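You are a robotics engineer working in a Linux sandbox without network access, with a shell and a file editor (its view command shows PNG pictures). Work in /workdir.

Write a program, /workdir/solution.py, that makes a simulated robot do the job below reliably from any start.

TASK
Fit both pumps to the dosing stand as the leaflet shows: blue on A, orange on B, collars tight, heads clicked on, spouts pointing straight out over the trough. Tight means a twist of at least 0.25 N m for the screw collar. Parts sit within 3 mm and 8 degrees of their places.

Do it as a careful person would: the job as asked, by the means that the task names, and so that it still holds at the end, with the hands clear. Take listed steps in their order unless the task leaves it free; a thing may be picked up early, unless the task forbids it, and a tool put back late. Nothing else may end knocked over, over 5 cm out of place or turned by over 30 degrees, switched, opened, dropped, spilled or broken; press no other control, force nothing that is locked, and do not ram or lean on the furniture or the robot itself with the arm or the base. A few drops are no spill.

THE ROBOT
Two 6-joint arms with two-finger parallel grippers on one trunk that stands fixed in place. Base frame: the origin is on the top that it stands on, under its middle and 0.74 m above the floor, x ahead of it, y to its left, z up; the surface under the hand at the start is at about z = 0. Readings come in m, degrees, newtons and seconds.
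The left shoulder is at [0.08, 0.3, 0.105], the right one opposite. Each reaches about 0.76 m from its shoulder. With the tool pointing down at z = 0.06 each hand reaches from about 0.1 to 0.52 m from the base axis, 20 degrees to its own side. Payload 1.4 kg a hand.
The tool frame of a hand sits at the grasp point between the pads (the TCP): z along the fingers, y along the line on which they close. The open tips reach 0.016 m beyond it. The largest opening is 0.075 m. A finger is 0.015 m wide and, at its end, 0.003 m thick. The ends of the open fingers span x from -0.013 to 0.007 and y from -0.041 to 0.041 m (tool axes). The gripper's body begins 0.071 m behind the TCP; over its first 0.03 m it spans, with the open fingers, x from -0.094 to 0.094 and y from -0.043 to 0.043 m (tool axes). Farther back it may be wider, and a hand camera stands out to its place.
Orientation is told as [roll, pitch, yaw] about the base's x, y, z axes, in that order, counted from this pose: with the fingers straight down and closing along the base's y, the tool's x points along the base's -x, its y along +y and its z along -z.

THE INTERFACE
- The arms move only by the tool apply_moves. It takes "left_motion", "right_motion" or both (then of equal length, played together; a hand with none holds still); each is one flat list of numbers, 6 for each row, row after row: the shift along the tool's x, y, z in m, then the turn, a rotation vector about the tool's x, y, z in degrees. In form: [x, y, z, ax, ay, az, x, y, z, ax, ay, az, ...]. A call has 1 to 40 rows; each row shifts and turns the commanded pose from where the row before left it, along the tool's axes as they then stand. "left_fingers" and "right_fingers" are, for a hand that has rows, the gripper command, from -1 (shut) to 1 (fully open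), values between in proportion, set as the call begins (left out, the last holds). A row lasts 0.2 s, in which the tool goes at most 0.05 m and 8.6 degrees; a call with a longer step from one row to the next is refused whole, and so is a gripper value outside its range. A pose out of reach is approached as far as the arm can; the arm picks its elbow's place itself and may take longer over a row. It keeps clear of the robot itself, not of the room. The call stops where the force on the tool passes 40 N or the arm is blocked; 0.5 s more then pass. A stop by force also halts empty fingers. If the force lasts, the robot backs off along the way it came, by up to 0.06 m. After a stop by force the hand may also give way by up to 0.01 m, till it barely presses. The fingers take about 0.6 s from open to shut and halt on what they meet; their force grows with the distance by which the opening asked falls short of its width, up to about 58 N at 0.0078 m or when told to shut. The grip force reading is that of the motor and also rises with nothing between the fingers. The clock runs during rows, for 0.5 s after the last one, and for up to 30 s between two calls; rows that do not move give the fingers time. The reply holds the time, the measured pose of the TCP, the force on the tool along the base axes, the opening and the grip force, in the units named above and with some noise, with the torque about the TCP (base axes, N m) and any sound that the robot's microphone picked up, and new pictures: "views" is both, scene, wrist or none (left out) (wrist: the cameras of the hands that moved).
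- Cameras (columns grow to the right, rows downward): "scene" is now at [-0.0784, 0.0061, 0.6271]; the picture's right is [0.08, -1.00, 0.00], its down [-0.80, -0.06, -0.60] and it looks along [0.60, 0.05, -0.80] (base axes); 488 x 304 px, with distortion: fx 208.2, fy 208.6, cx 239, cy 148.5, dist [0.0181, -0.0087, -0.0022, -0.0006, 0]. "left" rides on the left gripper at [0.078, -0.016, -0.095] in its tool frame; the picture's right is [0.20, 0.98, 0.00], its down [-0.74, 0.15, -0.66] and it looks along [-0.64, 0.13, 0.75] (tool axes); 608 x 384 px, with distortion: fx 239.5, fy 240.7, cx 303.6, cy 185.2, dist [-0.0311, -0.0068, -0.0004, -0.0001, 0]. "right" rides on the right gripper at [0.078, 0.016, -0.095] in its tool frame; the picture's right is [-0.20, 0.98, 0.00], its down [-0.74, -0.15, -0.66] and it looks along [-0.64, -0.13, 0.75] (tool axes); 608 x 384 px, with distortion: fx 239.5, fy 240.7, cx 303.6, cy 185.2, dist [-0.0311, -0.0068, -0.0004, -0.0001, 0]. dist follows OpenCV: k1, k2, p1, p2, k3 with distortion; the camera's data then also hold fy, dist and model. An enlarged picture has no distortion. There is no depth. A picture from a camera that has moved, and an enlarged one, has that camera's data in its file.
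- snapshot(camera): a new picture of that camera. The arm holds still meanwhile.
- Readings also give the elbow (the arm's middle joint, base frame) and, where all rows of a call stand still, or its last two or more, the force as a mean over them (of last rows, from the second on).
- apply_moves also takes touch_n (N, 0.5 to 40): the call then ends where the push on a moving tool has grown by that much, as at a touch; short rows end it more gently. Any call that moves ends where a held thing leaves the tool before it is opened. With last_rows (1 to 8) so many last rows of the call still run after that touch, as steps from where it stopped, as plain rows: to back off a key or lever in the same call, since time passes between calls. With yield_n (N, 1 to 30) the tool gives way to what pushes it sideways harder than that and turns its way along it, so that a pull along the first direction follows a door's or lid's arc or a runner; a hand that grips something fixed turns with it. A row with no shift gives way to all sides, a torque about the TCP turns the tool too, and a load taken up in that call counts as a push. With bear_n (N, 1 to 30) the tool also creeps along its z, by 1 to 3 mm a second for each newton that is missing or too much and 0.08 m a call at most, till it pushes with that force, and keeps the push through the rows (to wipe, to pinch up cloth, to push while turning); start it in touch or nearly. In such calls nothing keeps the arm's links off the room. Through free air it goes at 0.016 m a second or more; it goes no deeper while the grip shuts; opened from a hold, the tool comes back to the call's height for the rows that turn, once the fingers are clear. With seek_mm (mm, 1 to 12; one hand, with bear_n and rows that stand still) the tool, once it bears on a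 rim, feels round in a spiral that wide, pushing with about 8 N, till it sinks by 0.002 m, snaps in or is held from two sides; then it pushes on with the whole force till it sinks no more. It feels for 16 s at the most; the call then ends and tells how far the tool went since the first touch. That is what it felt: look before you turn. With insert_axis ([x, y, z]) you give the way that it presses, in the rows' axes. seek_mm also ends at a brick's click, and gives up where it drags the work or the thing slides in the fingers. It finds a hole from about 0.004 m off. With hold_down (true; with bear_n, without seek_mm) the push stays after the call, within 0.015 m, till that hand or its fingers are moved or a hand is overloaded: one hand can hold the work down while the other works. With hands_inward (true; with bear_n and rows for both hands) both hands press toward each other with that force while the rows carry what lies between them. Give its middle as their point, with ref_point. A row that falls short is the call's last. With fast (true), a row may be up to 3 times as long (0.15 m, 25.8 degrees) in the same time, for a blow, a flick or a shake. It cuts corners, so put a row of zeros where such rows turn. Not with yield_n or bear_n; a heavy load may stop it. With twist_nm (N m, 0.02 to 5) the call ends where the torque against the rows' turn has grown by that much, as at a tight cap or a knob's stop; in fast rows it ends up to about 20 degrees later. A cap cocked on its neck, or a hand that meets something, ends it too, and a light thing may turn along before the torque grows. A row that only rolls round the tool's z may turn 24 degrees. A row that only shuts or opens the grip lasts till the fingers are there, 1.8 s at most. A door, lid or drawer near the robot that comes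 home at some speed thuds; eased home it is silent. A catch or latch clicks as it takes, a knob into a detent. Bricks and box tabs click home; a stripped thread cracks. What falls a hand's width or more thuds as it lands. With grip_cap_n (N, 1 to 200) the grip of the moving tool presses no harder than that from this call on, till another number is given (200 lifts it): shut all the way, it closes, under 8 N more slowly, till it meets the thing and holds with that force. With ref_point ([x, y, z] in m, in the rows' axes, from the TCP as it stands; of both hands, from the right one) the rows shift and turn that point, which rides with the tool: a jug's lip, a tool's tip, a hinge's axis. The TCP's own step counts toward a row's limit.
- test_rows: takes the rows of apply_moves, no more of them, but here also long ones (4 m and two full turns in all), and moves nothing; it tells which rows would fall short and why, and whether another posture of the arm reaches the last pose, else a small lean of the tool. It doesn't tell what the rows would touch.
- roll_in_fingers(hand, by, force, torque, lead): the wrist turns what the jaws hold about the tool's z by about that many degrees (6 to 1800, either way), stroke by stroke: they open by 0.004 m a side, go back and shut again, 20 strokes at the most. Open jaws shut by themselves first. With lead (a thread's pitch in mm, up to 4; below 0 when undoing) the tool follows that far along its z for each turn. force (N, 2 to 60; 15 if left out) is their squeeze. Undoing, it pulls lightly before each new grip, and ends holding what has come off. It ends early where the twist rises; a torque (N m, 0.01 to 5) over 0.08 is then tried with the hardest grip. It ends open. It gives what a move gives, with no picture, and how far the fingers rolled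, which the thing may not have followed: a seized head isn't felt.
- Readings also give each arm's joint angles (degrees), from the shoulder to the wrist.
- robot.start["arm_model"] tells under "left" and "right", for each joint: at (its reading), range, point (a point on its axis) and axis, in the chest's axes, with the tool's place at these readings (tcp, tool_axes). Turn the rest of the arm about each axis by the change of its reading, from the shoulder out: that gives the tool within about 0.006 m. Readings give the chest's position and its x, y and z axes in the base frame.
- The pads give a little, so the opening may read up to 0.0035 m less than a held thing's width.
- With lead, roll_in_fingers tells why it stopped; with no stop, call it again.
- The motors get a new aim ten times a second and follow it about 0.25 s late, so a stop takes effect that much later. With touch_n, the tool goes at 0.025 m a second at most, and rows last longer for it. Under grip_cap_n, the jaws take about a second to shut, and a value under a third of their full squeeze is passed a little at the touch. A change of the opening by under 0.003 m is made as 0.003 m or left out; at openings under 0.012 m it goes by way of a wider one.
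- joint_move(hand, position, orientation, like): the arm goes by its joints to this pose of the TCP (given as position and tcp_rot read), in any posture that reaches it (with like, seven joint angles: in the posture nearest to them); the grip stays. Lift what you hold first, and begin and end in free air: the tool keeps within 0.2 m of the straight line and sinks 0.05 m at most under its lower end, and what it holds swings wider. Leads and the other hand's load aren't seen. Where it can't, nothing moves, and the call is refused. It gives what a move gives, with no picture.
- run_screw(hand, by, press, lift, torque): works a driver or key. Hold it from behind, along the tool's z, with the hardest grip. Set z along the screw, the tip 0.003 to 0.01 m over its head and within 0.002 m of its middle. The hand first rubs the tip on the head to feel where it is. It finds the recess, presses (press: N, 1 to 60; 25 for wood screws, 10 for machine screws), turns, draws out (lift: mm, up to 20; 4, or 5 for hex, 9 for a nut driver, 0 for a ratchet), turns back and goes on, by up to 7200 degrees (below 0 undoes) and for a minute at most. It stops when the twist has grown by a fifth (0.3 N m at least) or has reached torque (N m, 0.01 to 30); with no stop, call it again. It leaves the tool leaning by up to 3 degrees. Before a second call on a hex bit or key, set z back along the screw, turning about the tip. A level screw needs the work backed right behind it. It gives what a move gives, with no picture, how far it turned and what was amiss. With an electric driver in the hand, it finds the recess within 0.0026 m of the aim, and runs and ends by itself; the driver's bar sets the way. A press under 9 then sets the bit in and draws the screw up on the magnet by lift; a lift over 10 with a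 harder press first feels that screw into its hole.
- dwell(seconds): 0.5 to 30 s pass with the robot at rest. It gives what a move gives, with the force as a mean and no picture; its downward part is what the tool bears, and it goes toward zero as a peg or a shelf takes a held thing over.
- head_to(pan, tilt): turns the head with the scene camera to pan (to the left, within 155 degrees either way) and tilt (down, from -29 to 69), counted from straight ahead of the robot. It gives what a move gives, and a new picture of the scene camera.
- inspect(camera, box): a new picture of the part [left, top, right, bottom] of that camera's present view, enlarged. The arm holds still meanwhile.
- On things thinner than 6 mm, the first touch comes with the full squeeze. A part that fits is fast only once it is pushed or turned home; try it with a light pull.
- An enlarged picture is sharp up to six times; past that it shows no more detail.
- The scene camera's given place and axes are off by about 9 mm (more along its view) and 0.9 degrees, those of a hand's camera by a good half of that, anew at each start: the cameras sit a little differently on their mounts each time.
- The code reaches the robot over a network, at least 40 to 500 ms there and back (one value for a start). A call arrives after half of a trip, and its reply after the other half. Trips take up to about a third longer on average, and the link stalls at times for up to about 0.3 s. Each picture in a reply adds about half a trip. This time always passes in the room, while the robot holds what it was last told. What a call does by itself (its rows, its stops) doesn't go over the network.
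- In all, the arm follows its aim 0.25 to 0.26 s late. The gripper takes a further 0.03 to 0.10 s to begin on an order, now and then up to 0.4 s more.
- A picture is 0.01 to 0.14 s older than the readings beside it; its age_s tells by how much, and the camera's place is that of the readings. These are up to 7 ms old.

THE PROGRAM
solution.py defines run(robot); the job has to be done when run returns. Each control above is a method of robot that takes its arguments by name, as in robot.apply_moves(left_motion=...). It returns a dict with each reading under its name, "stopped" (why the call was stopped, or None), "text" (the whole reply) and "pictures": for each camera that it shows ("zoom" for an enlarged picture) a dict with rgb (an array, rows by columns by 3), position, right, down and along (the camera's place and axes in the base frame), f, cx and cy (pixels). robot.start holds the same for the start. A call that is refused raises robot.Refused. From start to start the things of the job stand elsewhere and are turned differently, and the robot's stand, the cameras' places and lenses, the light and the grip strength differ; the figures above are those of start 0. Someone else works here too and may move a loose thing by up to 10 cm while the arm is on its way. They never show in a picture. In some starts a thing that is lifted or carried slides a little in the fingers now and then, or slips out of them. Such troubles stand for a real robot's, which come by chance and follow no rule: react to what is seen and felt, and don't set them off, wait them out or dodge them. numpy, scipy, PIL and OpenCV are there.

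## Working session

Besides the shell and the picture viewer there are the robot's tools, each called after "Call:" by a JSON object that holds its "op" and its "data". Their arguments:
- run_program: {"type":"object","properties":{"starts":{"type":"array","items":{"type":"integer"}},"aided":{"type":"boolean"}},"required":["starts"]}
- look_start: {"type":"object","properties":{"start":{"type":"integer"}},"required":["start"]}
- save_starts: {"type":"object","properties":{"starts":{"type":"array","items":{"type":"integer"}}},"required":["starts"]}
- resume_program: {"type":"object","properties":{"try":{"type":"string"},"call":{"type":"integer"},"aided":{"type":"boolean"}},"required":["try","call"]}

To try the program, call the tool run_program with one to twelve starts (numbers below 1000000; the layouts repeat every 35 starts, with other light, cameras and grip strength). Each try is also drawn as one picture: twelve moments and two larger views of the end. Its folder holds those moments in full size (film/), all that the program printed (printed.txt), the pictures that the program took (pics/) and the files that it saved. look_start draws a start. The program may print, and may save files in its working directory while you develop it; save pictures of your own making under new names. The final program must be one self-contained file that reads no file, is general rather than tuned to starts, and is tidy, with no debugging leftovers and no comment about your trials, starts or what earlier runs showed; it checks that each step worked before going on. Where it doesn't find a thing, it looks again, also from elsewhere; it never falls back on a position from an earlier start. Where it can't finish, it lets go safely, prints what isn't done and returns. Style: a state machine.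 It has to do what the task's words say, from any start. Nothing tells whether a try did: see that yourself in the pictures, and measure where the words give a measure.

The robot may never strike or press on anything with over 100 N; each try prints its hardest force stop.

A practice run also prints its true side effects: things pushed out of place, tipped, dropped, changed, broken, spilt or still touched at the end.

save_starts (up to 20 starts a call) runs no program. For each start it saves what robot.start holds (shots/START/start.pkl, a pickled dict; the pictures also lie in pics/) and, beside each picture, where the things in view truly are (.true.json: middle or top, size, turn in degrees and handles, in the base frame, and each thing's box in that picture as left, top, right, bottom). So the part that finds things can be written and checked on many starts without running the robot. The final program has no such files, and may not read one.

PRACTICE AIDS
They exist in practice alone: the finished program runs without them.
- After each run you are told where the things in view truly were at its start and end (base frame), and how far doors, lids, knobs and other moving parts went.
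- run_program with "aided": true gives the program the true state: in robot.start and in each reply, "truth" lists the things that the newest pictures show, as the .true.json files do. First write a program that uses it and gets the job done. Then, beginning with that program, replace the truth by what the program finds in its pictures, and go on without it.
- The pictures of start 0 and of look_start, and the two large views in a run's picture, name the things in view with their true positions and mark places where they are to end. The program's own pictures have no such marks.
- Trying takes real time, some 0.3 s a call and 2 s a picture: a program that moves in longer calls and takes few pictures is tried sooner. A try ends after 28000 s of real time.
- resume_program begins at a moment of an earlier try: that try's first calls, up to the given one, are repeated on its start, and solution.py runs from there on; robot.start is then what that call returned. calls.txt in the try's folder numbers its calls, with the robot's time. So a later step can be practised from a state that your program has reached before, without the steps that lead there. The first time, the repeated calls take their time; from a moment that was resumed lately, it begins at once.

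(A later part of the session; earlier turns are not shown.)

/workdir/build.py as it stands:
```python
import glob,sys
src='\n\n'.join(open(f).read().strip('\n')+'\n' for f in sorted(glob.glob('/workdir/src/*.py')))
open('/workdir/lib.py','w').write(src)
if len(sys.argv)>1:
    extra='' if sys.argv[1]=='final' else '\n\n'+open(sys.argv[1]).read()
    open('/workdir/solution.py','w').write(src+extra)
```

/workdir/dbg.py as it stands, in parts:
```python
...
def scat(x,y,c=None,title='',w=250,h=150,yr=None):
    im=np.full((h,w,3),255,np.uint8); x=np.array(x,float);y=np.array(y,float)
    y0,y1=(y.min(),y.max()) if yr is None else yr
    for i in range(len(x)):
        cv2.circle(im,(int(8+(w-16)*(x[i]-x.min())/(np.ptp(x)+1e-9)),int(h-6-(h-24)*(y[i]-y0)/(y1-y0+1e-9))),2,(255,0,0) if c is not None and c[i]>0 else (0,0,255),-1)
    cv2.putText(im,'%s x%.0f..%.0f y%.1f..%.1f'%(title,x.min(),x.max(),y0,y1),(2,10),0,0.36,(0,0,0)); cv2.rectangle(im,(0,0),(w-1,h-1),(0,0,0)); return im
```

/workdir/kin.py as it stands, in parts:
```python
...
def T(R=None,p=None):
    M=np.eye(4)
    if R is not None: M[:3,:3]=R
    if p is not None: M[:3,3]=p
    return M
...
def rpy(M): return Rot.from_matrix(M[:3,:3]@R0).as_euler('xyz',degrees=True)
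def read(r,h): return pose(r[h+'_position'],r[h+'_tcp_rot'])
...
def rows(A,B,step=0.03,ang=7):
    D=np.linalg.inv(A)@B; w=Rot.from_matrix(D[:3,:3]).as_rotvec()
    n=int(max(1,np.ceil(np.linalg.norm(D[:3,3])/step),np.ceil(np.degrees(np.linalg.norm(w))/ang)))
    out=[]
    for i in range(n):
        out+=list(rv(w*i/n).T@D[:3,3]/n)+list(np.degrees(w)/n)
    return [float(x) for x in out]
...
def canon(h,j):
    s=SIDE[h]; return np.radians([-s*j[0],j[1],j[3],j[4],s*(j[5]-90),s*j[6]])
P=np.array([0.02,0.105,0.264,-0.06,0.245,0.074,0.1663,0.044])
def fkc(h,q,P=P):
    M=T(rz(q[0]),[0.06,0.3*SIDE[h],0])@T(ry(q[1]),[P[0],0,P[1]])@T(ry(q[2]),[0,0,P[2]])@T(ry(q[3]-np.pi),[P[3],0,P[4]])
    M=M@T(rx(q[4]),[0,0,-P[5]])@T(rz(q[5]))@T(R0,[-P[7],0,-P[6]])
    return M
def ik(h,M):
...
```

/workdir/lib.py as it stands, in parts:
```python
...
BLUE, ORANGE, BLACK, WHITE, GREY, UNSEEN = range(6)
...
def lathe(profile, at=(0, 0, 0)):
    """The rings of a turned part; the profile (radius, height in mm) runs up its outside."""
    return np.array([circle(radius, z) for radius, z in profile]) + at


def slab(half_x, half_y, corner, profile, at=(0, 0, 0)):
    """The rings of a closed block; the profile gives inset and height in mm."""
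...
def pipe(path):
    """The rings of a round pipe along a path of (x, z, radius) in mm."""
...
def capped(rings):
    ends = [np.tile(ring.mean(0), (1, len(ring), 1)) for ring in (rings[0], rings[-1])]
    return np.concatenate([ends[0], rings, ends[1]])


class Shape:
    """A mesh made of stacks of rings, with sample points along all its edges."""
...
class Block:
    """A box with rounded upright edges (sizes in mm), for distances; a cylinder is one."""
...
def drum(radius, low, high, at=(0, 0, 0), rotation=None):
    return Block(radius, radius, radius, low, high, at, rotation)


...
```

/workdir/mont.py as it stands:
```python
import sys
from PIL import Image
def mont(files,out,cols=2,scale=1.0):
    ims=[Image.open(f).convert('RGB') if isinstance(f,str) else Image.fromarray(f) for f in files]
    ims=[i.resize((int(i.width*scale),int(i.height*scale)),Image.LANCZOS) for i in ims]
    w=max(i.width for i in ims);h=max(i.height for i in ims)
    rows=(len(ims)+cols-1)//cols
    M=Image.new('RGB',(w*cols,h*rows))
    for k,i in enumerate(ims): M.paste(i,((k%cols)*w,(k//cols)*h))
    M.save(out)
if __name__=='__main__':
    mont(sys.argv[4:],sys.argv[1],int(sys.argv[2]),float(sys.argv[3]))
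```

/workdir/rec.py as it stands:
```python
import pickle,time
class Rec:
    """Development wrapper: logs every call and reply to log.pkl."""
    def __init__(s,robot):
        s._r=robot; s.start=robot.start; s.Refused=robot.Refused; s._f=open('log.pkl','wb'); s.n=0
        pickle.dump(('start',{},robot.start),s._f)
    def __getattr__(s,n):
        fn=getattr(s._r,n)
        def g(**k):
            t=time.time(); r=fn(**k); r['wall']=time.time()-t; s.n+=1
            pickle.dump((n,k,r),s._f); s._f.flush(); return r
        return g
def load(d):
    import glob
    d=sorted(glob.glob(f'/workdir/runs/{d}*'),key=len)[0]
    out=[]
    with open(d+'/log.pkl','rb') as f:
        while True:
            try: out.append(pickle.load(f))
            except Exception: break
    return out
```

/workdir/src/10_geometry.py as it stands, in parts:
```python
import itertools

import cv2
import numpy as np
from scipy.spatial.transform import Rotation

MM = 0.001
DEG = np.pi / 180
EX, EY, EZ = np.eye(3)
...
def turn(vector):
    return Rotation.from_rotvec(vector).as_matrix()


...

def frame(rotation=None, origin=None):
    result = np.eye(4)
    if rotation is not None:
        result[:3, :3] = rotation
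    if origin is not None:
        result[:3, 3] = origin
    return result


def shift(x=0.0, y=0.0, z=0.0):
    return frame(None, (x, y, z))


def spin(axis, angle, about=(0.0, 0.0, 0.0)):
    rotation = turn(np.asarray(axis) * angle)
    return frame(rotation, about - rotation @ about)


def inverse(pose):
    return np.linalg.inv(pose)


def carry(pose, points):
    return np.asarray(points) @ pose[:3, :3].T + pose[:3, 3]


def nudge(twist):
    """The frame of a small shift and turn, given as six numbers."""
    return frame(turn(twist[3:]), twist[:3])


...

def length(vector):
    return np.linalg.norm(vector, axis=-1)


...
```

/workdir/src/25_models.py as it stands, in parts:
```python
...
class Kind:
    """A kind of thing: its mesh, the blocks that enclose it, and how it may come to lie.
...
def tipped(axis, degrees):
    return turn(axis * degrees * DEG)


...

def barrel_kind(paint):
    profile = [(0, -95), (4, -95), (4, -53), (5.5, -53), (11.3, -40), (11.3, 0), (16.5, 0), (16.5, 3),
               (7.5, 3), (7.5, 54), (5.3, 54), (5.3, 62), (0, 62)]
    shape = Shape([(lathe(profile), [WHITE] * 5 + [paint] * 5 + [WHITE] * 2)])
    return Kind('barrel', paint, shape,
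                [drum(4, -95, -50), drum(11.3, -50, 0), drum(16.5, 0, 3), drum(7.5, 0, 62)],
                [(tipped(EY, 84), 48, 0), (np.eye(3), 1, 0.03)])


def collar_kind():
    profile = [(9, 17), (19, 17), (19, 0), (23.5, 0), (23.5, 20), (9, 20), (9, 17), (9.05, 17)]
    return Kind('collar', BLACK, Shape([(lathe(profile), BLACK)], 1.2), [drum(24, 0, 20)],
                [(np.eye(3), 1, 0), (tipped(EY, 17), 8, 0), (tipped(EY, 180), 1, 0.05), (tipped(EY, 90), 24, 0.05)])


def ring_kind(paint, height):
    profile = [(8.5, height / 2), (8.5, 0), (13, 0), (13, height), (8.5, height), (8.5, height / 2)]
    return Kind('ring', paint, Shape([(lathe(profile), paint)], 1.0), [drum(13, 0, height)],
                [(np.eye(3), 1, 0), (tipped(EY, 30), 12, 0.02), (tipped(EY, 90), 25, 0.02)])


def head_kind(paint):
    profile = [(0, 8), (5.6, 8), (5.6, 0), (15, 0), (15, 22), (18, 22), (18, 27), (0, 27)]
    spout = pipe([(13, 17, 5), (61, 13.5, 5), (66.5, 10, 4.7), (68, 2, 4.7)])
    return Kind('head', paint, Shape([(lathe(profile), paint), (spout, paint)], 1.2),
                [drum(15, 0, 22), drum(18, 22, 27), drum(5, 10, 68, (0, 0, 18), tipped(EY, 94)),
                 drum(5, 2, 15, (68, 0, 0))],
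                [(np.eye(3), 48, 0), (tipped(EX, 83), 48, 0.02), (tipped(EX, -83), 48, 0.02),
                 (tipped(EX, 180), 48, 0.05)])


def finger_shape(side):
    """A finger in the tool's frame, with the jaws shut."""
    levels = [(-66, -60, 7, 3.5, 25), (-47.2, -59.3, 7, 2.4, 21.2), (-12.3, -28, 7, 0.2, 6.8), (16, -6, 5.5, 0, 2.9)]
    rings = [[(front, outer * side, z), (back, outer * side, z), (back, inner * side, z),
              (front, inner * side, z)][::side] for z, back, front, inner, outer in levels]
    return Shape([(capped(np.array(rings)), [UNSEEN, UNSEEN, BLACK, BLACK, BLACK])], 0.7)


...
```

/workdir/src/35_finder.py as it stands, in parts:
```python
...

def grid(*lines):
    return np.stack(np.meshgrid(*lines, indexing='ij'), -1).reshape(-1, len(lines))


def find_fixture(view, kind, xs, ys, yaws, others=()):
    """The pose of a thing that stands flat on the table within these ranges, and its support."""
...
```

View /workdir/v/a.png

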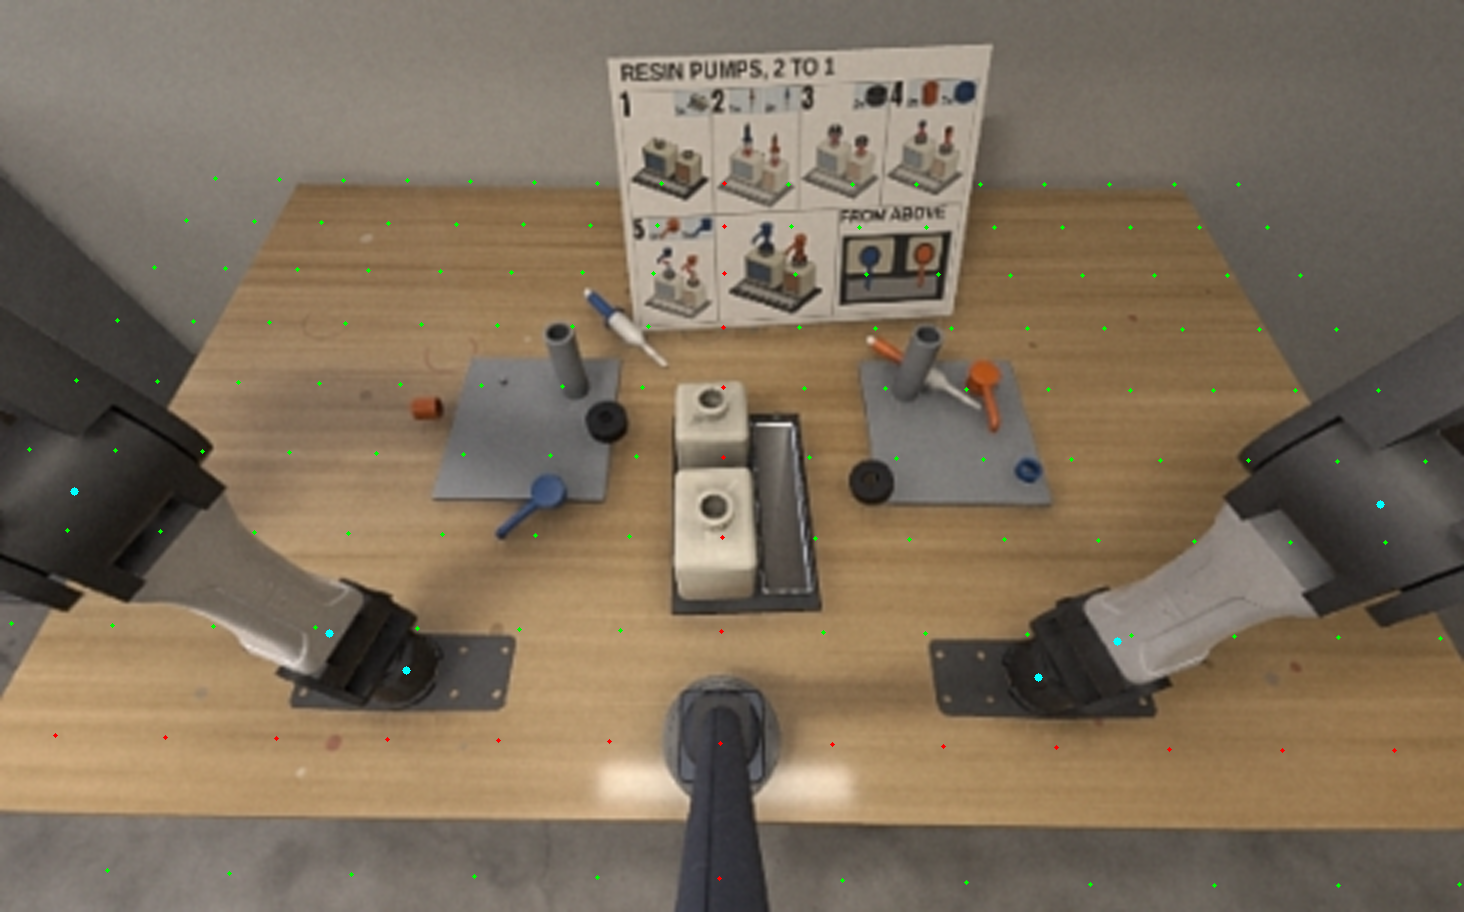

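```bash
cd /workdir && python3 - <<'E'
s=open('src/25_models.py').read()
a=s.index('def barrel_kind'); b=s.index('def finger_shape')
s=s[:a]+'''def barrel_kind(paint):
    profile = [(0, -96.6), (3.75, -96.6), (3.75, -52), (4.8, -52), (11.5, -40), (11.5, 0), (16.4, 0), (16.4, 3.2),
               (7.35, 3.2), (7.35, 49.8), (4.5, 49.8), (4.5, 58.8), (0, 58.8)]
    shape = Shape([(lathe(profile), [WHITE] * 5 + [paint] * 5 + [WHITE] * 2)])
    return Kind('barrel', paint, shape,
                [drum(4, -97, -50), drum(11.5, -48, 0), drum(16.5, 0, 3), drum(7.5, 0, 50), drum(4.6, 50, 59.5)],
                [(tipped(EY, 84), 48, 0), (np.eye(3), 1, 0.03)])


def collar_kind():
    profile = [(8.35, 17.8), (19, 17.8), (19, 0.5), (23.6, 0.5), (23.6, 19.5), (8.35, 19.5), (8.35, 17.8), (8.4, 17.8)]
    return Kind('collar', BLACK, Shape([(lathe(profile), BLACK)], 1.2), [drum(24, 0, 20)],
                [(np.eye(3), 1, 0), (tipped(EY, 17), 8, 0), (tipped(EY, 180), 1, 0.04), (tipped(EY, 90), 24, 0.1)])


def ring_kind(paint, height):
    top = height - 0.5
    profile = [(8.3, height / 2), (8.3, 0.5), (12.85, 0.5), (12.85, top), (8.3, top), (8.3, height / 2)]
    return Kind('ring', paint, Shape([(lathe(profile), paint)], 1.0), [drum(13, 0, height)],
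                [(np.eye(3), 1, 0), (tipped(EY, 30), 12, 0.02), (tipped(EY, 90), 25, 0.01)])


def head_kind(paint):
    profile = [(0, 9), (5.2, 9), (5.2, 0.2), (14.75, 0.2), (14.75, 21.3), (17.3, 23), (17.85, 24.7), (17.5, 26),
               (15.5, 27), (0, 27)]
    spout = pipe([(13, 17.8, 4.6), (63, 15.9, 4.6), (66, 13.8, 4.5), (68.6, 4.5, 4.5)])
    return Kind('head', paint, Shape([(lathe(profile), paint), (spout, paint)], 1.2),
                [drum(15, 0, 22), drum(18, 22, 27), drum(4.7, 10, 70, (0, 0, 18.3), tipped(EY, 92.3)),
                 drum(4.7, 4, 15, (68, 0, 0))],
                [(np.eye(3), 48, 0), (tipped(EX, 83), 48, 0.02), (tipped(EX, -83), 48, 0.02),
                 (tipped(EX, 180), 48, 0.05)])
'''
open('src/25_models.py','w').write(s)
s=open('src/10_geometry.py').read()
s=s.replace('''import itertools

import cv2
import numpy as np
''','''import heapq
import itertools

import cv2
import numpy as np
from scipy.linalg import block_diag
''')
s=s.replace('''def frame(rotation=None, origin=None):
    result = np.eye(4)
    if rotation is not None:
        result[:3, :3] = rotation
    if origin is not None:
        result[:3, 3] = origin
    return result


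def shift(x=0.0, y=0.0, z=0.0):
    return frame(None, (x, y, z))


def spin(axis, angle, about=(0.0, 0.0, 0.0)):
    rotation = turn(np.asarray(axis) * angle)
    return frame(rotation, about - rotation @ about)
''','''def frame(rotation=np.eye(3), origin=np.zeros(3)):
    """A pose, or a stack of them."""
    result = np.zeros(np.broadcast_shapes(np.shape(rotation)[:-2], np.shape(origin)[:-1]) + (4, 4))
    result[..., :3, :3], result[..., :3, 3], result[..., 3, 3] = rotation, origin, 1.0
    return result


def shift(x=0.0, y=0.0, z=0.0):
    return frame(origin=np.stack(np.broadcast_arrays(x, y, z), -1))


def spin(axis, angle):
    across = np.cross(np.eye(3), axis)
    angle = np.asarray(angle)[..., None, None]
    return frame(np.eye(3) + np.sin(angle) * across + (1 - np.cos(angle)) * (across @ across))
''')
s=s.replace('''def carry(pose, points):
    return np.asarray(points) @ pose[:3, :3].T + pose[:3, 3]
''','''def carry(pose, points):
    """Where points of a body lie when it has this pose, or each pose of a stack."""
    origin = pose[:3, 3] if pose.ndim == 2 else pose[..., None, :3, 3]
    return np.asarray(points) @ np.swapaxes(pose[..., :3, :3], -1, -2) + origin
''')
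s=s.replace('''def length(vector):''','''def transfer(pose):
    """The matrix that takes a twist in this pose's axes to the same twist in its parent's."""
    result = block_diag(pose[:3, :3], pose[:3, :3])
    result[:3, 3:] = np.cross(pose[:3, 3], pose[:3, :3].T).T
    return result


def length(vector):''')
s+='''

def grid(*lines):
    return np.stack(np.meshgrid(*lines, indexing='ij'), -1).reshape(-1, len(lines))
'''
open('src/10_geometry.py','w').write(s)
s=open('src/35_finder.py').read()
s=s.replace('''def grid(*lines):
    return np.stack(np.meshgrid(*lines, indexing='ij'), -1).reshape(-1, len(lines))


''','')
open('src/35_finder.py','w').write(s)
E
cat > src/27_robot_model.py <<'E'
# ---------------------------------------------------------------- the robot's build

SIDES = {'left': 1, 'right': -1}
WIDEST = 75 * MM
TOOL_DOWN = frame(np.diag([-1.0, 1.0, -1.0]))
JOINT_LOW = np.array([-148, -88, 2, -88, -88, -118]) * DEG
JOINT_HIGH = np.array([148, 118, 175, 88, 88, 118]) * DEG
JOINT_AXES = np.array([EZ, EY, EY, EY, EX, EZ])
SHOULDER, UPPER_ARM, FOREARM, WRIST_DROP = (0.02, 0.105), 0.264, (-0.06, 0.245), 0.074
LINKS = [shift(), shift(SHOULDER[0], 0, SHOULDER[1]), shift(z=UPPER_ARM),
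         shift(FOREARM[0], 0, FOREARM[1]) @ spin(EY, -np.pi), shift(z=-WRIST_DROP), shift()]
WRIST_TO_TOOL = shift(-0.044, 0, -0.1663) @ TOOL_DOWN
MASSES = [(1.5, 1, (0, 0, 0.13)), (1.0, 2, (-0.05, 0, 0.12)), (0.5, 3, (0.04, 0, -0.05)), (0.4, 4, (0, 0, 0)),
          (0.7, 5, (0, 0, -0.08))]


def link_poses(joints):
    """The six links and the tool, seen from the arm's foot, for one posture or a stack of them."""
    poses = [np.eye(4)]
    for link, axis, angle in zip(LINKS, JOINT_AXES, np.moveaxis(joints, -1, 0)):
        poses.append(poses[-1] @ link @ spin(axis, angle))
    return np.array(poses[1:] + [poses[-1] @ WRIST_TO_TOOL])


def solve_joints(tool):
    """The posture for a pose of the tool, seen from the arm's foot; out of reach, the elbow gets no number."""
    wrist = tool @ inverse(WRIST_TO_TOOL)
    x, y, z = np.moveaxis(wrist[..., :3, 3], -1, 0)
    swing = np.arctan2(y, x)
    rest = spin(EZ, -swing) @ wrist
    pitch = np.arctan2(rest[..., 0, 2], rest[..., 2, 2])
    out = np.hypot(x, y) - SHOULDER[0] + WRIST_DROP * np.sin(pitch)
    up = z - SHOULDER[1] + WRIST_DROP * np.cos(pitch)
    forearm = np.hypot(*FOREARM)
    cosine = (out ** 2 + up ** 2 - UPPER_ARM ** 2 - forearm ** 2) / (2 * UPPER_ARM * forearm)
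    bend = np.arccos(np.where(np.abs(cosine) <= 1, cosine, np.nan))
    shoulder = np.arctan2(out, up) - np.arctan2(forearm * np.sin(bend), UPPER_ARM + forearm * cosine)
    elbow = bend - np.arctan2(*FOREARM)
    return np.stack([swing, shoulder, elbow, pitch + np.pi - shoulder - elbow,
                     -np.arcsin(np.clip(rest[..., 1, 2], -1, 1)), np.arctan2(rest[..., 1, 0], rest[..., 1, 1])], -1)


def joint_room(joints):
    """How far the joint that is nearest to its limit is from it."""
    return np.nan_to_num(np.minimum(joints - JOINT_LOW, JOINT_HIGH - joints).min(-1), nan=-1.0)


def weight_torques(joints):
    """The torque that the arm's own weight puts on each joint."""
    poses = link_poses(joints)
    torques = np.zeros(joints.shape)
    for mass, link, middle in MASSES:
        for k in range(1, link + 1):
            lever = poses[link][..., :3, :] @ (*middle, 1.0) - poses[k][..., :3, 3]
            axis = poses[k][..., :3, :3] @ JOINT_AXES[k]
            torques[..., k] += 9.8 * mass * (axis[..., 1] * lever[..., 0] - axis[..., 0] * lever[..., 1])
    return torques


def tool_pose(position, azimuth, lean):
    """The tool pointing down, then leant so that it points toward that azimuth with its camera below it."""
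    return frame(origin=position) @ spin(EZ, azimuth) @ spin(EY, -np.asarray(lean)) @ TOOL_DOWN


# Sections of a finger, with the jaws shut: z, back and front x, inner and outer y.
FINGER_SECTIONS = np.array([(-66, -60, 7, 3.5, 25), (-47.2, -59.3, 7, 2.4, 21.2), (-12.3, -28, 7, 0.2, 6.8),
                            (16, -6, 5.5, 0, 2.9)])


def finger_kind(side):
    rings = [[(front, outer * side, z), (back, outer * side, z), (back, inner * side, z),
              (front, inner * side, z)][::side] for z, back, front, inner, outer in FINGER_SECTIONS]
    return Kind('finger', BLACK, Shape([(capped(np.array(rings)), [UNSEEN, UNSEEN, BLACK, BLACK, BLACK])], 0.7), [])


def casing(*slabs):
    return Shape([(rings, UNSEEN) for rings in slabs], 50)


def finger_balls():
    """Balls (x, y, z, radius) that fill the finger on the side of positive y."""
    balls = []
    for z in (14.6, 10, 4, -3, -11, -19, -28, -38, -48, -58):
        back, front, inner, outer = (np.interp(z, FINGER_SECTIONS[:, 0], column) for column in FINGER_SECTIONS.T[1:])
        radius = (outer - inner) / 2
        back = -96 if z < -50 else back
        count = 2 + int((front - back - 2 * radius) / (6 + radius))
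        balls += [(x, inner + radius, z, radius) for x in np.linspace(back + radius * 0.8, front - radius * 0.8, count)]
    return np.array(balls) * MM


FINGER_BALLS = finger_balls()
HAND_BALLS = np.vstack([grid([-78, -55, -31, -8], [-30, 0, 30], [-78], [21]),
                        grid([-44], [0], [-110, -140, -170, -200], [41]),
                        grid([20, 38, 56], [-10], [-106], [12]), [(85, -17, -103, 21)]]) * MM
LINK_BALLS = {2: grid([-60], [0], [70, 115, 160, 205, 245], [42]) * MM,
              3: np.array([(25, 0, -35, 42), (45, 0, -74, 42)]) * MM}
PALM = casing(slab(52, 60, 0, [(0, -92), (0, -58)], (-44, 0, 0)))
HAND_CASING = casing(slab(38, 38, 0, [(0, -215), (0, -90)], (-44, 0, 0)),
                     slab(52, 32, 0, [(0, -118), (0, -88)], (48, 0, 0)))
LINK_CASINGS = {0: casing(slab(48, 58, 0, [(0, 0), (0, 145)], (10, 0, 0))),
                1: casing(slab(38, 42, 0, [(0, 0), (0, 225)]), slab(45, 62, 0, [(0, 220), (0, 310)])),
                2: casing(slab(40, 45, 0, [(0, -20), (0, 285)], (-55, 0, 0))),
                3: casing(slab(60, 42, 0, [(0, -112), (0, 35)], (25, 0, 0)))}
FOOTING = casing(*[slab(40, 106, 0, [(0, 0), (0, 8)], (60, y, 0)) for y in (-300, 300)],
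                 slab(56, 56, 50, [(0, 0), (0, 20)]), slab(32, 24, 0, [(0, 0), (0, 200)], (-10, 0, 0)))
FOOTING_BLOCKS = [drum(56, 0, 25), Block(70, 35, 30, 0, 700, (-35, 0, 0)),
                  *[block for y in (-300, 300) for block in (Block(36, 101, 0, 0, 8, (60, y, 0)),
                                                             drum(65, 0, 150, (60, y, 0)))]]
E
cat > src/40_belief.py <<'E'
# ---------------------------------------------------------------- where everything is believed to be

def spread_of(millimetres, degrees):
    """The covariance of a twist with these deviations (one number, or one for each axis)."""
    return np.diag(np.concatenate([np.ones(3) * millimetres * MM, np.ones(3) * degrees * DEG]) ** 2)


class Room:
    """The base frame. It keeps one Kalman filter over all the places in it: cameras, arms and things."""

    pose = np.eye(4)

    def __init__(self):
        self.room = self
        self.covariance = np.zeros((0, 0))
        self.places = []

    def gain(self):
        return np.zeros((6, len(self.covariance)))

    def join(self, place, covariance):
        start = len(self.covariance)
        self.covariance = block_diag(self.covariance, covariance)
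        self.places.append(place)
        return slice(start, len(self.covariance))

    def learn(self, gains, prior, values, posterior):
        """Takes in a measurement of the numbers that these gains give, told as its prior and posterior."""
        weights = self.covariance @ gains.T @ inverse(prior)
        covariance = self.covariance - weights @ (prior - posterior) @ weights.T
        self.covariance = (covariance + covariance.T) / 2
        change = weights @ values
        for place in self.places:
            place.correct(change[place.span])

    def measure(self, gains, values, noise):
        """Takes in a plain measurement with that covariance."""
        prior = gains @ self.covariance @ gains.T + noise
        self.learn(gains, prior, values, 0 * prior)


class Place:
    """A frame whose pose on its parent is uncertain."""

    def __init__(self, parent, local, covariance):
        self.room, self.parent, self.local = parent.room, parent, local
        self.span = self.room.join(self, covariance)

    @property
    def pose(self):
        return self.parent.pose @ self.local

    def own_gain(self):
        return np.eye(6)

    def gain(self):
        """How this frame twists with each number of the filter."""
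        gain = transfer(inverse(self.local)) @ self.parent.gain()
        gain[:, self.span] += self.own_gain()
        return gain

    def gain_from(self, other):
        return self.gain() - transfer(inverse(self.pose) @ other.pose) @ other.gain()

    def correct(self, change):
        self.local = self.local @ nudge(change)

    def loosen(self, covariance, kept=1.0):
        """Adds doubt, and keeps only that share of the old one."""
        self.room.covariance[self.span] *= kept
        self.room.covariance[:, self.span] *= kept
        self.room.covariance[self.span, self.span] += covariance

    def put(self, parent, local, covariance):
        self.parent, self.local = parent, local
        self.loosen(covariance, 0.0)

    def attach(self, parent):
        """Changes the parent and stays where it is."""
        mapping = np.eye(len(self.room.covariance))
        mapping[self.span] = self.gain_from(parent)
        self.room.covariance = mapping @ self.room.covariance @ mapping.T
        self.parent, self.local = parent, inverse(parent.pose) @ self.pose


class Linkage(Place):
    """An arm from foot to tool. Each joint is off its reading by a fixed angle and by its sag."""

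    def __init__(self, foot):
        super().__init__(foot, np.eye(4), np.diag([0.03] * 6 + [0.001, 0.005, 0.005, 0.02, 0.02, 0.001]) ** 2)
        self.errors = np.zeros(12)
        self.joints = np.zeros(6)

    def error(self, joints):
        return self.errors[:6] + self.errors[6:] * weight_torques(joints)

    def links(self, joints):
        return link_poses(joints + self.error(joints))

    def set(self, joints):
        self.joints = joints
        self.local = self.links(joints)[-1]

    def own_gain(self):
        links = inverse(self.local) @ self.links(self.joints)
        slopes = np.array([transfer(link)[:, 3:] @ axis for link, axis in zip(links, JOINT_AXES)]).T
        return np.hstack([slopes, slopes * weight_torques(self.joints)])

    def correct(self, change):
        self.errors = self.errors + change
        self.set(self.joints)


class Thing(Place):
    """Something that can be seen. It counts only while it is known where it is."""

    def __init__(self, parent, kind, name):
        super().__init__(parent, np.eye(4), spread_of(0.01, 0.01))
        self.kind, self.name = kind, name
        self.known = False

    @property
    def body(self):
        return self.kind.shape, self.pose

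    @property
    def corners(self):
        return carry(self.pose, self.kind.shape.corners[::5])
E
python3 build.py; cat > t.py <<'E'
from dbg import *
import kin,pickle
for s in range(20):
    r=pickle.load(open(f'shots/{s}/start.pkl','rb')); o=[]
    for h in SIDES:
        M=kin.read(r,h); q=solve_joints(shift(-.06,-.3*SIDES[h])@M)
        o+=[np.abs(q-kin.canon(h,r[h+'_joint angles'])).max()/DEG, np.abs(shift(.06,.3*SIDES[h])@link_poses(q)[-1]-M).max()]
    print(s,np.array(o),r['chest position'],r['left_position'],r['right_position'],r['head pan, tilt'],r['pictures']['scene']['position']*1000)
print(link_poses(np.zeros((5,6))).shape,weight_torques(np.array([q,q])))
E
python3 t.py
```

```text
0 [0.08 0.   0.1  0.  ] [0.0001, -0.0001, 0.1049] [0.3973, 0.2957, 0.1153] [0.3973, -0.2957, 0.1206] [4.3, 52.9] [-78.4   6.1 627.1]
1 [0.07 0.   0.06 0.  ] [-0.0001, -0.0001, 0.1051] [0.3946, 0.2959, 0.116] [0.3979, -0.2968, 0.121] [-4.1, 61.2] [-88.7  -5.1 616. ]
2 [0.07 0.   0.06 0.  ] [-0.0001, -0.0001, 0.1049] [0.3985, 0.2961, 0.1223] [0.395, -0.2955, 0.1231] [-1.4, 54.1] [-79.5  -2.  625.4]
3 [0.06 0.   0.09 0.  ] [-0.0, -0.0001, 0.1049] [0.3987, 0.2958, 0.1217] [0.395, -0.2965, 0.1224] [-8.8, 52.2] [-78.2 -12.8 628.2]
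4 [0.07 0.   0.04 0.  ] [-0.0001, 0.0, 0.1048] [0.3965, 0.2961, 0.1153] [0.3978, -0.2962, 0.1206] [2.8, 65.3] [-94.3   3.3 611.1]
5 [0.08 0.   0.11 0.  ] [0.0001, -0.0001, 0.1048] [0.3978, 0.2954, 0.115] [0.3976, -0.2958, 0.1206] [-8.8, 58.1] [-85.4 -11.5 619.9]
6 [0.03 0.   0.05 0.  ] [-0.0001, -0.0, 0.105] [0.3978, 0.296, 0.1083] [0.3974, -0.2956, 0.1205] [-6.2, 59.1] [-86.2  -8.  618.7]
7 [0.05 0.   0.06 0.  ] [-0.0001, -0.0001, 0.105] [0.3971, 0.2961, 0.1157] [0.3965, -0.2958, 0.1213] [-10.9, 56.8] [-84.2 -14.6 621.7]
8 [0.06 0.   0.09 0.  ] [0.0001, -0.0002, 0.105] [0.3976, 0.2956, 0.1153] [0.3973, -0.2959, 0.1207] [4.0, 58.8] [-85.6   5.2 619. ]
9 [0.1  0.   0.07 0.  ] [0.0002, 0.0001, 0.1051] [0.3968, 0.2955, 0.1232] [0.3982, -0.2963, 0.1285] [-3.9, 57.8] [-84.3  -5.1 620.3]
10 [0.06 0.   0.1  0.  ] [-0.0001, -0.0002, 0.1049] [0.3986, 0.2956, 0.1148] [0.3974, -0.2959, 0.1208] [-7.9, 56.9] [-83.7 -10.5 621.5]
11 [0.01 0.   0.05 0.  ] [0.0, -0.0002, 0.105] [0.3962, 0.2955, 0.1151] [0.3977, -0.2961, 0.1207] [2.0, 67.2] [-97.1   2.2 609. ]
12 [0.09 0.   0.05 0.  ] [-0.0001, -0.0, 0.105] [0.3986, 0.2959, 0.1166] [0.3969, -0.296, 0.1213] [-3.5, 53.7] [-79.1  -4.9 626.1]
13 [0.09 0.   0.04 0.  ] [0.0001, -0.0001, 0.105] [0.3958, 0.2964, 0.1149] [0.3974, -0.296, 0.1207] [-3.5, 60.0] [-87.1  -4.5 617.4]
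14 [0.1  0.   0.07 0.  ] [0.0001, 0.0, 0.105] [0.3979, 0.2956, 0.116] [0.397, -0.2962, 0.1217] [11.8, 44.7] [-70.5  18.7 638.6]
15 [0.11 0.   0.1  0.  ] [-0.0001, -0.0001, 0.105] [0.3968, 0.2964, 0.1158] [0.3973, -0.2957, 0.1216] [-6.7, 59.3] [-86.5  -8.6 618.4]
16 [0.09 0.   0.07 0.  ] [0.0001, -0.0001, 0.1049] [0.3963, 0.2961, 0.1183] [0.3966, -0.2964, 0.1217] [-11.7, 50.8] [-77.3 -17.2 630.2]
17 [0.07 0.   0.07 0.  ] [-0.0001, 0.0001, 0.1051] [0.3983, 0.2961, 0.1105] [0.3964, -0.2962, 0.1214] [8.0, 53.4] [-79.4  11.3 626.4]
18 [0.05 0.   0.09 0.  ] [0.0001, -0.0001, 0.1051] [0.3976, 0.296, 0.1231] [0.3964, -0.2958, 0.1286] [-22.6, 62.0] [-95.  -27.  615.1]
19 [0.06 0.   0.03 0.  ] [-0.0002, 0.0, 0.1049] [0.3967, 0.2959, 0.1272] [0.399, -0.2965, 0.1272] [-7.6, 63.2] [-91.9  -9.  613.6]
(7, 5, 4, 4) [[ 0.    9.15  5.34  0.17 -0.   -0.  ]
 [ 0.    9.15  5.34  0.17 -0.   -0.  ]]
```

```bash
cd /workdir && cat > x1.py <<'E'
import sys; sys.path.insert(0,'/workdir')
from rec import Rec
import kin,pickle
def run(robot):
    robot=Rec(robot); rng=np.random.default_rng(1); out=[]
    A={}
    for h,s in SIDES.items():
        A[h]=tool_pose((0.3,0.14*s,0.2),-0.4*s,30*DEG)
        r=robot.joint_move(hand=h,position=list(map(float,A[h][:3,3])),orientation=list(map(float,kin.rpy(A[h]))))
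    H=dict(A)
    for i in range(48):
        kw={}
        if i%6==0: d=rng.normal(size=6)*([.012]*3+[.08]*3)
        if i%6 in(0,3): e=rng.normal(size=6)*([.001]*3+[.005]*3)
        for h in SIDES:
            B=H[h]@nudge(d) if i%6==0 else A[h]@nudge(e)
            kw[h+'_motion']=kin.rows(H[h],H[h])*0+kin.rows(A[h],B,.03,7); A[h]=B
        if len(kw['left_motion'])!=len(kw['right_motion']): print('len'); break
        r=robot.apply_moves(**kw); r2=robot.dwell(seconds=0.5) if i%6<2 else r
        out.append((dict(A),r,r2))
    pickle.dump(out,open('o.pkl','wb'))
E
python3 build.py x1.py
```

```text
(no output)
```

Call:
{"op": "run_program", "data": {"starts": [0,1,2]}}

```text
start 0: the program ran to its end; ended at 71 s after 66 calls; force stops 0; side effects: none; picture: runs/006_start0/film.png
truly, at the start (base frame, m): dosing stand middle [0.237, -0.02, 0.057], turned 2.0 degrees; blue pump barrel middle [0.485, 0.128, 0.014], turned -41.0 degrees; blue stroke ring middle [0.278, -0.339, 0.014], turned 139.0 degrees; orange pump barrel middle [0.409, -0.241, 0.022], turned 143.0 degrees; orange stroke ring middle [0.355, 0.351, 0.013], turned 5.0 degrees; screw collar middle [0.336, 0.135, 0.018], turned -13.0 degrees; blue pump head middle [0.223, 0.206, 0.017], turned -137.0 degrees; screw collar middle [0.26, -0.163, 0.016], turned 165.0 degrees; orange pump head middle [0.373, -0.311, 0.022], turned -89.0 degrees; second pump parts board middle [0.34, -0.265, 0.055], turned -90.0 degrees; first pump parts board middle [0.34, 0.225, 0.055], turned -90.0 degrees; pump leaflet middle [0.6, -0.085, 0.133], turned -86.0 degrees
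truly, at the end (base frame, m): dosing stand middle [0.237, -0.02, 0.057], turned 2.0 degrees; blue pump barrel middle [0.485, 0.128, 0.014], turned -41.0 degrees; blue stroke ring middle [0.278, -0.339, 0.014], turned 139.0 degrees; orange pump barrel middle [0.409, -0.241, 0.022], turned 143.0 degrees; orange stroke ring middle [0.355, 0.351, 0.013], turned 5.0 degrees; screw collar middle [0.336, 0.135, 0.018], turned -13.0 degrees; blue pump head middle [0.223, 0.206, 0.017], turned -137.0 degrees; screw collar middle [0.26, -0.163, 0.016], turned 165.0 degrees; orange pump head middle [0.373, -0.311, 0.022], turned -89.0 degrees; first pump parts board middle [0.34, 0.225, 0.055], turned -90.0 degrees; second pump parts board middle [0.34, -0.265, 0.055], turned -90.0 degrees; pump leaflet middle [0.6, -0.085, 0.133], turned -86.0 degrees

start 1: the program ran to its end; ended at 61 s after 66 calls; force stops 0; side effects: none; picture: runs/006_start1/film.png
truly, at the start (base frame, m): dosing stand middle [0.233, 0.037, 0.057], turned 0.0 degrees; blue pump barrel middle [0.288, 0.245, 0.022], turned 100.0 degrees; blue stroke ring middle [0.271, -0.185, 0.014], turned 48.0 degrees; orange pump barrel middle [0.339, -0.217, 0.022], turned -130.0 degrees; orange stroke ring middle [0.276, 0.327, 0.022], turned -133.0 degrees; screw collar middle [0.207, 0.198, 0.018], turned -47.0 degrees; blue pump head middle [0.386, 0.321, 0.022], turned 175.0 degrees; screw collar middle [0.217, -0.149, 0.018], turned 88.0 degrees; orange pump head middle [0.247, -0.338, 0.017], turned -10.0 degrees; first pump parts board middle [0.29, 0.275, 0.055], turned -90.0 degrees; second pump parts board middle [0.29, -0.216, 0.055], turned -91.0 degrees; pump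 leaflet middle [0.574, 0.032, 0.133], turned -76.0 degrees
truly, at the end (base frame, m): dosing stand middle [0.233, 0.037, 0.057], turned 0.0 degrees; blue pump barrel middle [0.288, 0.245, 0.022], turned 100.0 degrees; blue stroke ring middle [0.271, -0.185, 0.014], turned 48.0 degrees; orange pump barrel middle [0.339, -0.217, 0.022], turned -130.0 degrees; orange stroke ring middle [0.276, 0.327, 0.022], turned -133.0 degrees; screw collar middle [0.207, 0.198, 0.018], turned -47.0 degrees; blue pump head middle [0.386, 0.321, 0.022], turned 175.0 degrees; screw collar middle [0.217, -0.149, 0.018], turned 88.0 degrees; orange pump head middle [0.247, -0.338, 0.017], turned -10.0 degrees; second pump parts board middle [0.29, -0.216, 0.055], turned -91.0 degrees; first pump parts board middle [0.29, 0.275, 0.055], turned -90.0 degrees; pump leaflet middle [0.574, 0.032, 0.133], turned -76.0 degrees

start 2: the program ran to its end; ended at 59 s after 66 calls; force stops 0; side effects: none; picture: runs/006_start2/film.png
truly, at the start (base frame, m): dosing stand middle [0.23, 0.006, 0.057], turned -166.0 degrees; blue pump barrel middle [0.33, 0.261, 0.022], turned -121.0 degrees; blue stroke ring middle [0.23, -0.18, 0.011], turned -115.0 degrees; orange pump barrel middle [0.291, -0.3, 0.022], turned -15.0 degrees; orange stroke ring middle [0.353, 0.188, 0.022], turned 171.0 degrees; screw collar middle [0.267, 0.158, 0.018], turned -102.0 degrees; blue pump head middle [0.433, 0.293, 0.022], turned 72.0 degrees; screw collar middle [0.345, -0.161, 0.016], turned 97.0 degrees; orange pump head middle [0.425, -0.299, 0.022], turned 40.0 degrees; second pump parts board middle [0.336, -0.267, 0.055], turned -89.0 degrees; first pump parts board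 middle [0.34, 0.225, 0.055], turned -90.0 degrees; pump leaflet middle [0.606, 0.012, 0.133], turned -90.0 degrees
truly, at the end (base frame, m): dosing stand middle [0.23, 0.006, 0.057], turned -166.0 degrees; blue pump barrel middle [0.33, 0.261, 0.022], turned -121.0 degrees; blue stroke ring middle [0.23, -0.18, 0.011], turned -115.0 degrees; orange pump barrel middle [0.291, -0.3, 0.022], turned -15.0 degrees; orange stroke ring middle [0.353, 0.188, 0.022], turned 171.0 degrees; screw collar middle [0.267, 0.158, 0.018], turned -102.0 degrees; blue pump head middle [0.433, 0.293, 0.022], turned 72.0 degrees; screw collar middle [0.345, -0.161, 0.016], turned 97.0 degrees; orange pump head middle [0.425, -0.299, 0.022], turned 40.0 degrees; first pump parts board middle [0.34, 0.225, 0.055], turned -90.0 degrees; second pump parts board middle [0.336, -0.267, 0.055], turned -89.0 degrees; pump leaflet middle [0.606, 0.012, 0.133], turned -90.0 degrees
```

```bash
cd /workdir && cat > t.py <<'E'
from dbg import *
import kin,pickle
ims=[]
for s in range(3):
  O=pickle.load(open(f'runs/006_start{s}/o.pkl','rb'))
  for h in SIDES:
    qa=np.array([kin.ik(h,o[0][h]) for o in O])/DEG; q=np.array([kin.ik(h,kin.read(o[2],h)) for o in O])/DEG
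    print(s,h,'settle',np.percentile([length(np.subtract(o[1][h+'_position'],o[2][h+'_position']))*1000 for o in O if o[1] is not o[2]],[50,100]),'lag lo',(qa-q).min(0),'hi',(qa-q).max(0))
    if h=='left':
      for j in range(6): ims.append(scat(np.clip(np.diff(q[:,j]),-1.5,1.5),(qa-q)[1:,j],title=f's{s} j{j}'))
mont(ims,'v/a.png',6)
E
rm v/a.png; python3 t.py
```

```text
0 left settle [0.23 0.7 ] lag lo [-0.32 -0.53 -0.95 -0.55 -0.44 -0.44] hi [0.35 0.59 0.32 0.67 0.74 0.61]
0 right settle [0.1 0.5] lag lo [-0.48 -0.6  -0.86 -0.76 -0.58 -0.65] hi [0.47 0.67 0.55 0.66 0.54 0.51]
1 left settle [0.16 0.73] lag lo [-0.53 -0.61 -1.15 -0.65 -0.63 -0.48] hi [0.4  0.66 0.59 0.84 0.93 0.7 ]
1 right settle [0.16 0.99] lag lo [-0.37 -0.44 -0.84 -0.77 -0.56 -0.53] hi [0.38 0.61 0.64 0.67 0.53 0.78]
2 left settle [0.12 0.75] lag lo [-0.36 -0.57 -0.98 -0.55 -0.4  -0.52] hi [0.27 0.61 0.66 0.82 0.49 0.62]
2 right settle [0.12 0.51] lag lo [-0.43 -0.45 -1.06 -0.79 -0.64 -0.69] hi [0.47 0.69 0.54 0.79 0.48 0.6 ]
```

View /workdir/v/a.png

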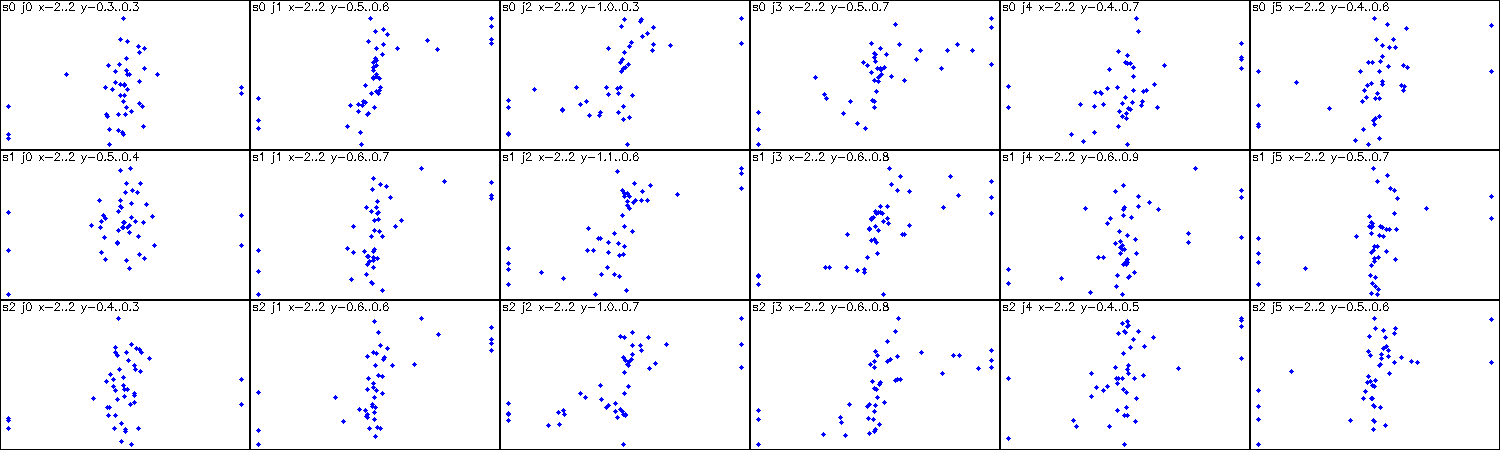

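```bash
cd /workdir && cat > x1.py <<'E'
import sys; sys.path.insert(0,'/workdir')
from rec import Rec
import kin,pickle
def run(robot):
    robot=Rec(robot); rng=np.random.default_rng(1); out=[]
    A={}
    for h,s in SIDES.items():
        A[h]=tool_pose((0.3,0.14*s,0.2),-0.4*s,30*DEG)
        r=robot.joint_move(hand=h,position=list(map(float,A[h][:3,3])),orientation=list(map(float,kin.rpy(A[h]))))
    H=dict(A); band=np.array([.25,.45,.6,.5,.45,.45])*DEG
    def send(P):
        kw={}
        for h in SIDES:
            kw[h+'_motion']=[]
            for B in P[h]: kw[h+'_motion']+=kin.rows(A[h],B,.05,8.6); A[h]=B
        return robot.apply_moves(**kw)
    for i in range(20):
        d=rng.normal(size=6)*([.004]*3+[.02]*3); T={h:H[h]@nudge(d) for h in SIDES}; m=i%4; E=[]
        qa={h:kin.ik(h,T[h]) for h in SIDES}; qt=dict(qa)
        for it in range(5 if m==0 else 3):
            amps={0:[0],1:np.linspace(2,.6,8)*(-1)**np.arange(8),2:np.repeat(np.linspace(1.6,.7,6)*(-1)**np.arange(6),2),3:np.linspace(3,.8,14)*(-1)**np.arange(14)}[m]
            r=send({h:[kin.fkc(h,qa[h]+a*band*[1,1,-1,1,-1,1]) for a in [0,*amps,0]] for h in SIDES})
            e={h:qt[h]-kin.ik(h,kin.read(r,h)) for h in SIDES}; E.append([[*e[h],*(T[h][:3,3]-r[h+'_position'])] for h in SIDES])
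            qa={h:qa[h]+e[h] for h in SIDES}
        out.append((m,np.array(E)))
    pickle.dump(out,open('o.pkl','wb'))
E
python3 build.py x1.py; cat > t.py <<'E'
from dbg import *
import kin,pickle
O=sum([pickle.load(open(f'runs/007_start{s}/o.pkl','rb')) for s in (0,1)],[])
for m in range(4):
    E=np.concatenate([o[1] for o in O if o[0]==m],1)
    for it,e in enumerate(E): print(m,it,'q rms',np.sqrt((e[:,:6]**2).mean(0))/DEG,'xy',np.percentile(length(e[:,6:8])*1000,[25,50,90]),'z',e[:,8].mean().round(4),e[:,8].std().round(4))
E
```

```text
(no output)
```

Call:
{"op": "run_program", "data": {"starts": [0,1], "aided": true}}

```text
start 0: the program ran to its end; ended at 191 s after 72 calls; force stops 0; side effects: none; picture: runs/007_start0/film.png
truly, at the start (base frame, m): dosing stand middle [0.237, -0.02, 0.057], turned 2.0 degrees; blue pump barrel middle [0.485, 0.128, 0.014], turned -41.0 degrees; blue stroke ring middle [0.278, -0.339, 0.014], turned 139.0 degrees; orange pump barrel middle [0.409, -0.241, 0.022], turned 143.0 degrees; orange stroke ring middle [0.355, 0.351, 0.013], turned 5.0 degrees; screw collar middle [0.336, 0.135, 0.018], turned -13.0 degrees; blue pump head middle [0.223, 0.206, 0.017], turned -137.0 degrees; screw collar middle [0.26, -0.163, 0.016], turned 165.0 degrees; orange pump head middle [0.373, -0.311, 0.022], turned -89.0 degrees; second pump parts board middle [0.34, -0.265, 0.055], turned -90.0 degrees; first pump parts board middle [0.34, 0.225, 0.055], turned -90.0 degrees; pump leaflet middle [0.6, -0.085, 0.133], turned -86.0 degrees
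truly, at the end (base frame, m): dosing stand middle [0.237, -0.02, 0.057], turned 2.0 degrees; blue pump barrel middle [0.485, 0.128, 0.014], turned -41.0 degrees; blue stroke ring middle [0.278, -0.339, 0.014], turned 139.0 degrees; orange pump barrel middle [0.409, -0.241, 0.022], turned 143.0 degrees; orange stroke ring middle [0.355, 0.351, 0.013], turned 5.0 degrees; screw collar middle [0.336, 0.135, 0.018], turned -13.0 degrees; blue pump head middle [0.223, 0.206, 0.017], turned -137.0 degrees; screw collar middle [0.26, -0.163, 0.016], turned 165.0 degrees; orange pump head middle [0.373, -0.311, 0.022], turned -89.0 degrees; first pump parts board middle [0.34, 0.225, 0.055], turned -90.0 degrees; second pump parts board middle [0.34, -0.265, 0.055], turned -90.0 degrees; pump leaflet middle [0.6, -0.085, 0.133], turned -86.0 degrees

start 1: the program ran to its end; ended at 181 s after 72 calls; force stops 0; side effects: none; picture: runs/007_start1/film.png
truly, at the start (base frame, m): dosing stand middle [0.233, 0.037, 0.057], turned 0.0 degrees; blue pump barrel middle [0.288, 0.245, 0.022], turned 100.0 degrees; blue stroke ring middle [0.271, -0.185, 0.014], turned 48.0 degrees; orange pump barrel middle [0.339, -0.217, 0.022], turned -130.0 degrees; orange stroke ring middle [0.276, 0.327, 0.022], turned -133.0 degrees; screw collar middle [0.207, 0.198, 0.018], turned -47.0 degrees; blue pump head middle [0.386, 0.321, 0.022], turned 175.0 degrees; screw collar middle [0.217, -0.149, 0.018], turned 88.0 degrees; orange pump head middle [0.247, -0.338, 0.017], turned -10.0 degrees; first pump parts board middle [0.29, 0.275, 0.055], turned -90.0 degrees; second pump parts board middle [0.29, -0.216, 0.055], turned -91.0 degrees; pump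 leaflet middle [0.574, 0.032, 0.133], turned -76.0 degrees
truly, at the end (base frame, m): dosing stand middle [0.233, 0.037, 0.057], turned 0.0 degrees; blue pump barrel middle [0.288, 0.245, 0.022], turned 100.0 degrees; blue stroke ring middle [0.271, -0.185, 0.014], turned 48.0 degrees; orange pump barrel middle [0.339, -0.217, 0.022], turned -130.0 degrees; orange stroke ring middle [0.276, 0.327, 0.022], turned -133.0 degrees; screw collar middle [0.207, 0.198, 0.018], turned -47.0 degrees; blue pump head middle [0.386, 0.321, 0.022], turned 175.0 degrees; screw collar middle [0.217, -0.149, 0.018], turned 88.0 degrees; orange pump head middle [0.247, -0.338, 0.017], turned -10.0 degrees; second pump parts board middle [0.29, -0.216, 0.055], turned -91.0 degrees; first pump parts board middle [0.29, 0.275, 0.055], turned -90.0 degrees; pump leaflet middle [0.574, 0.032, 0.133], turned -76.0 degrees
```

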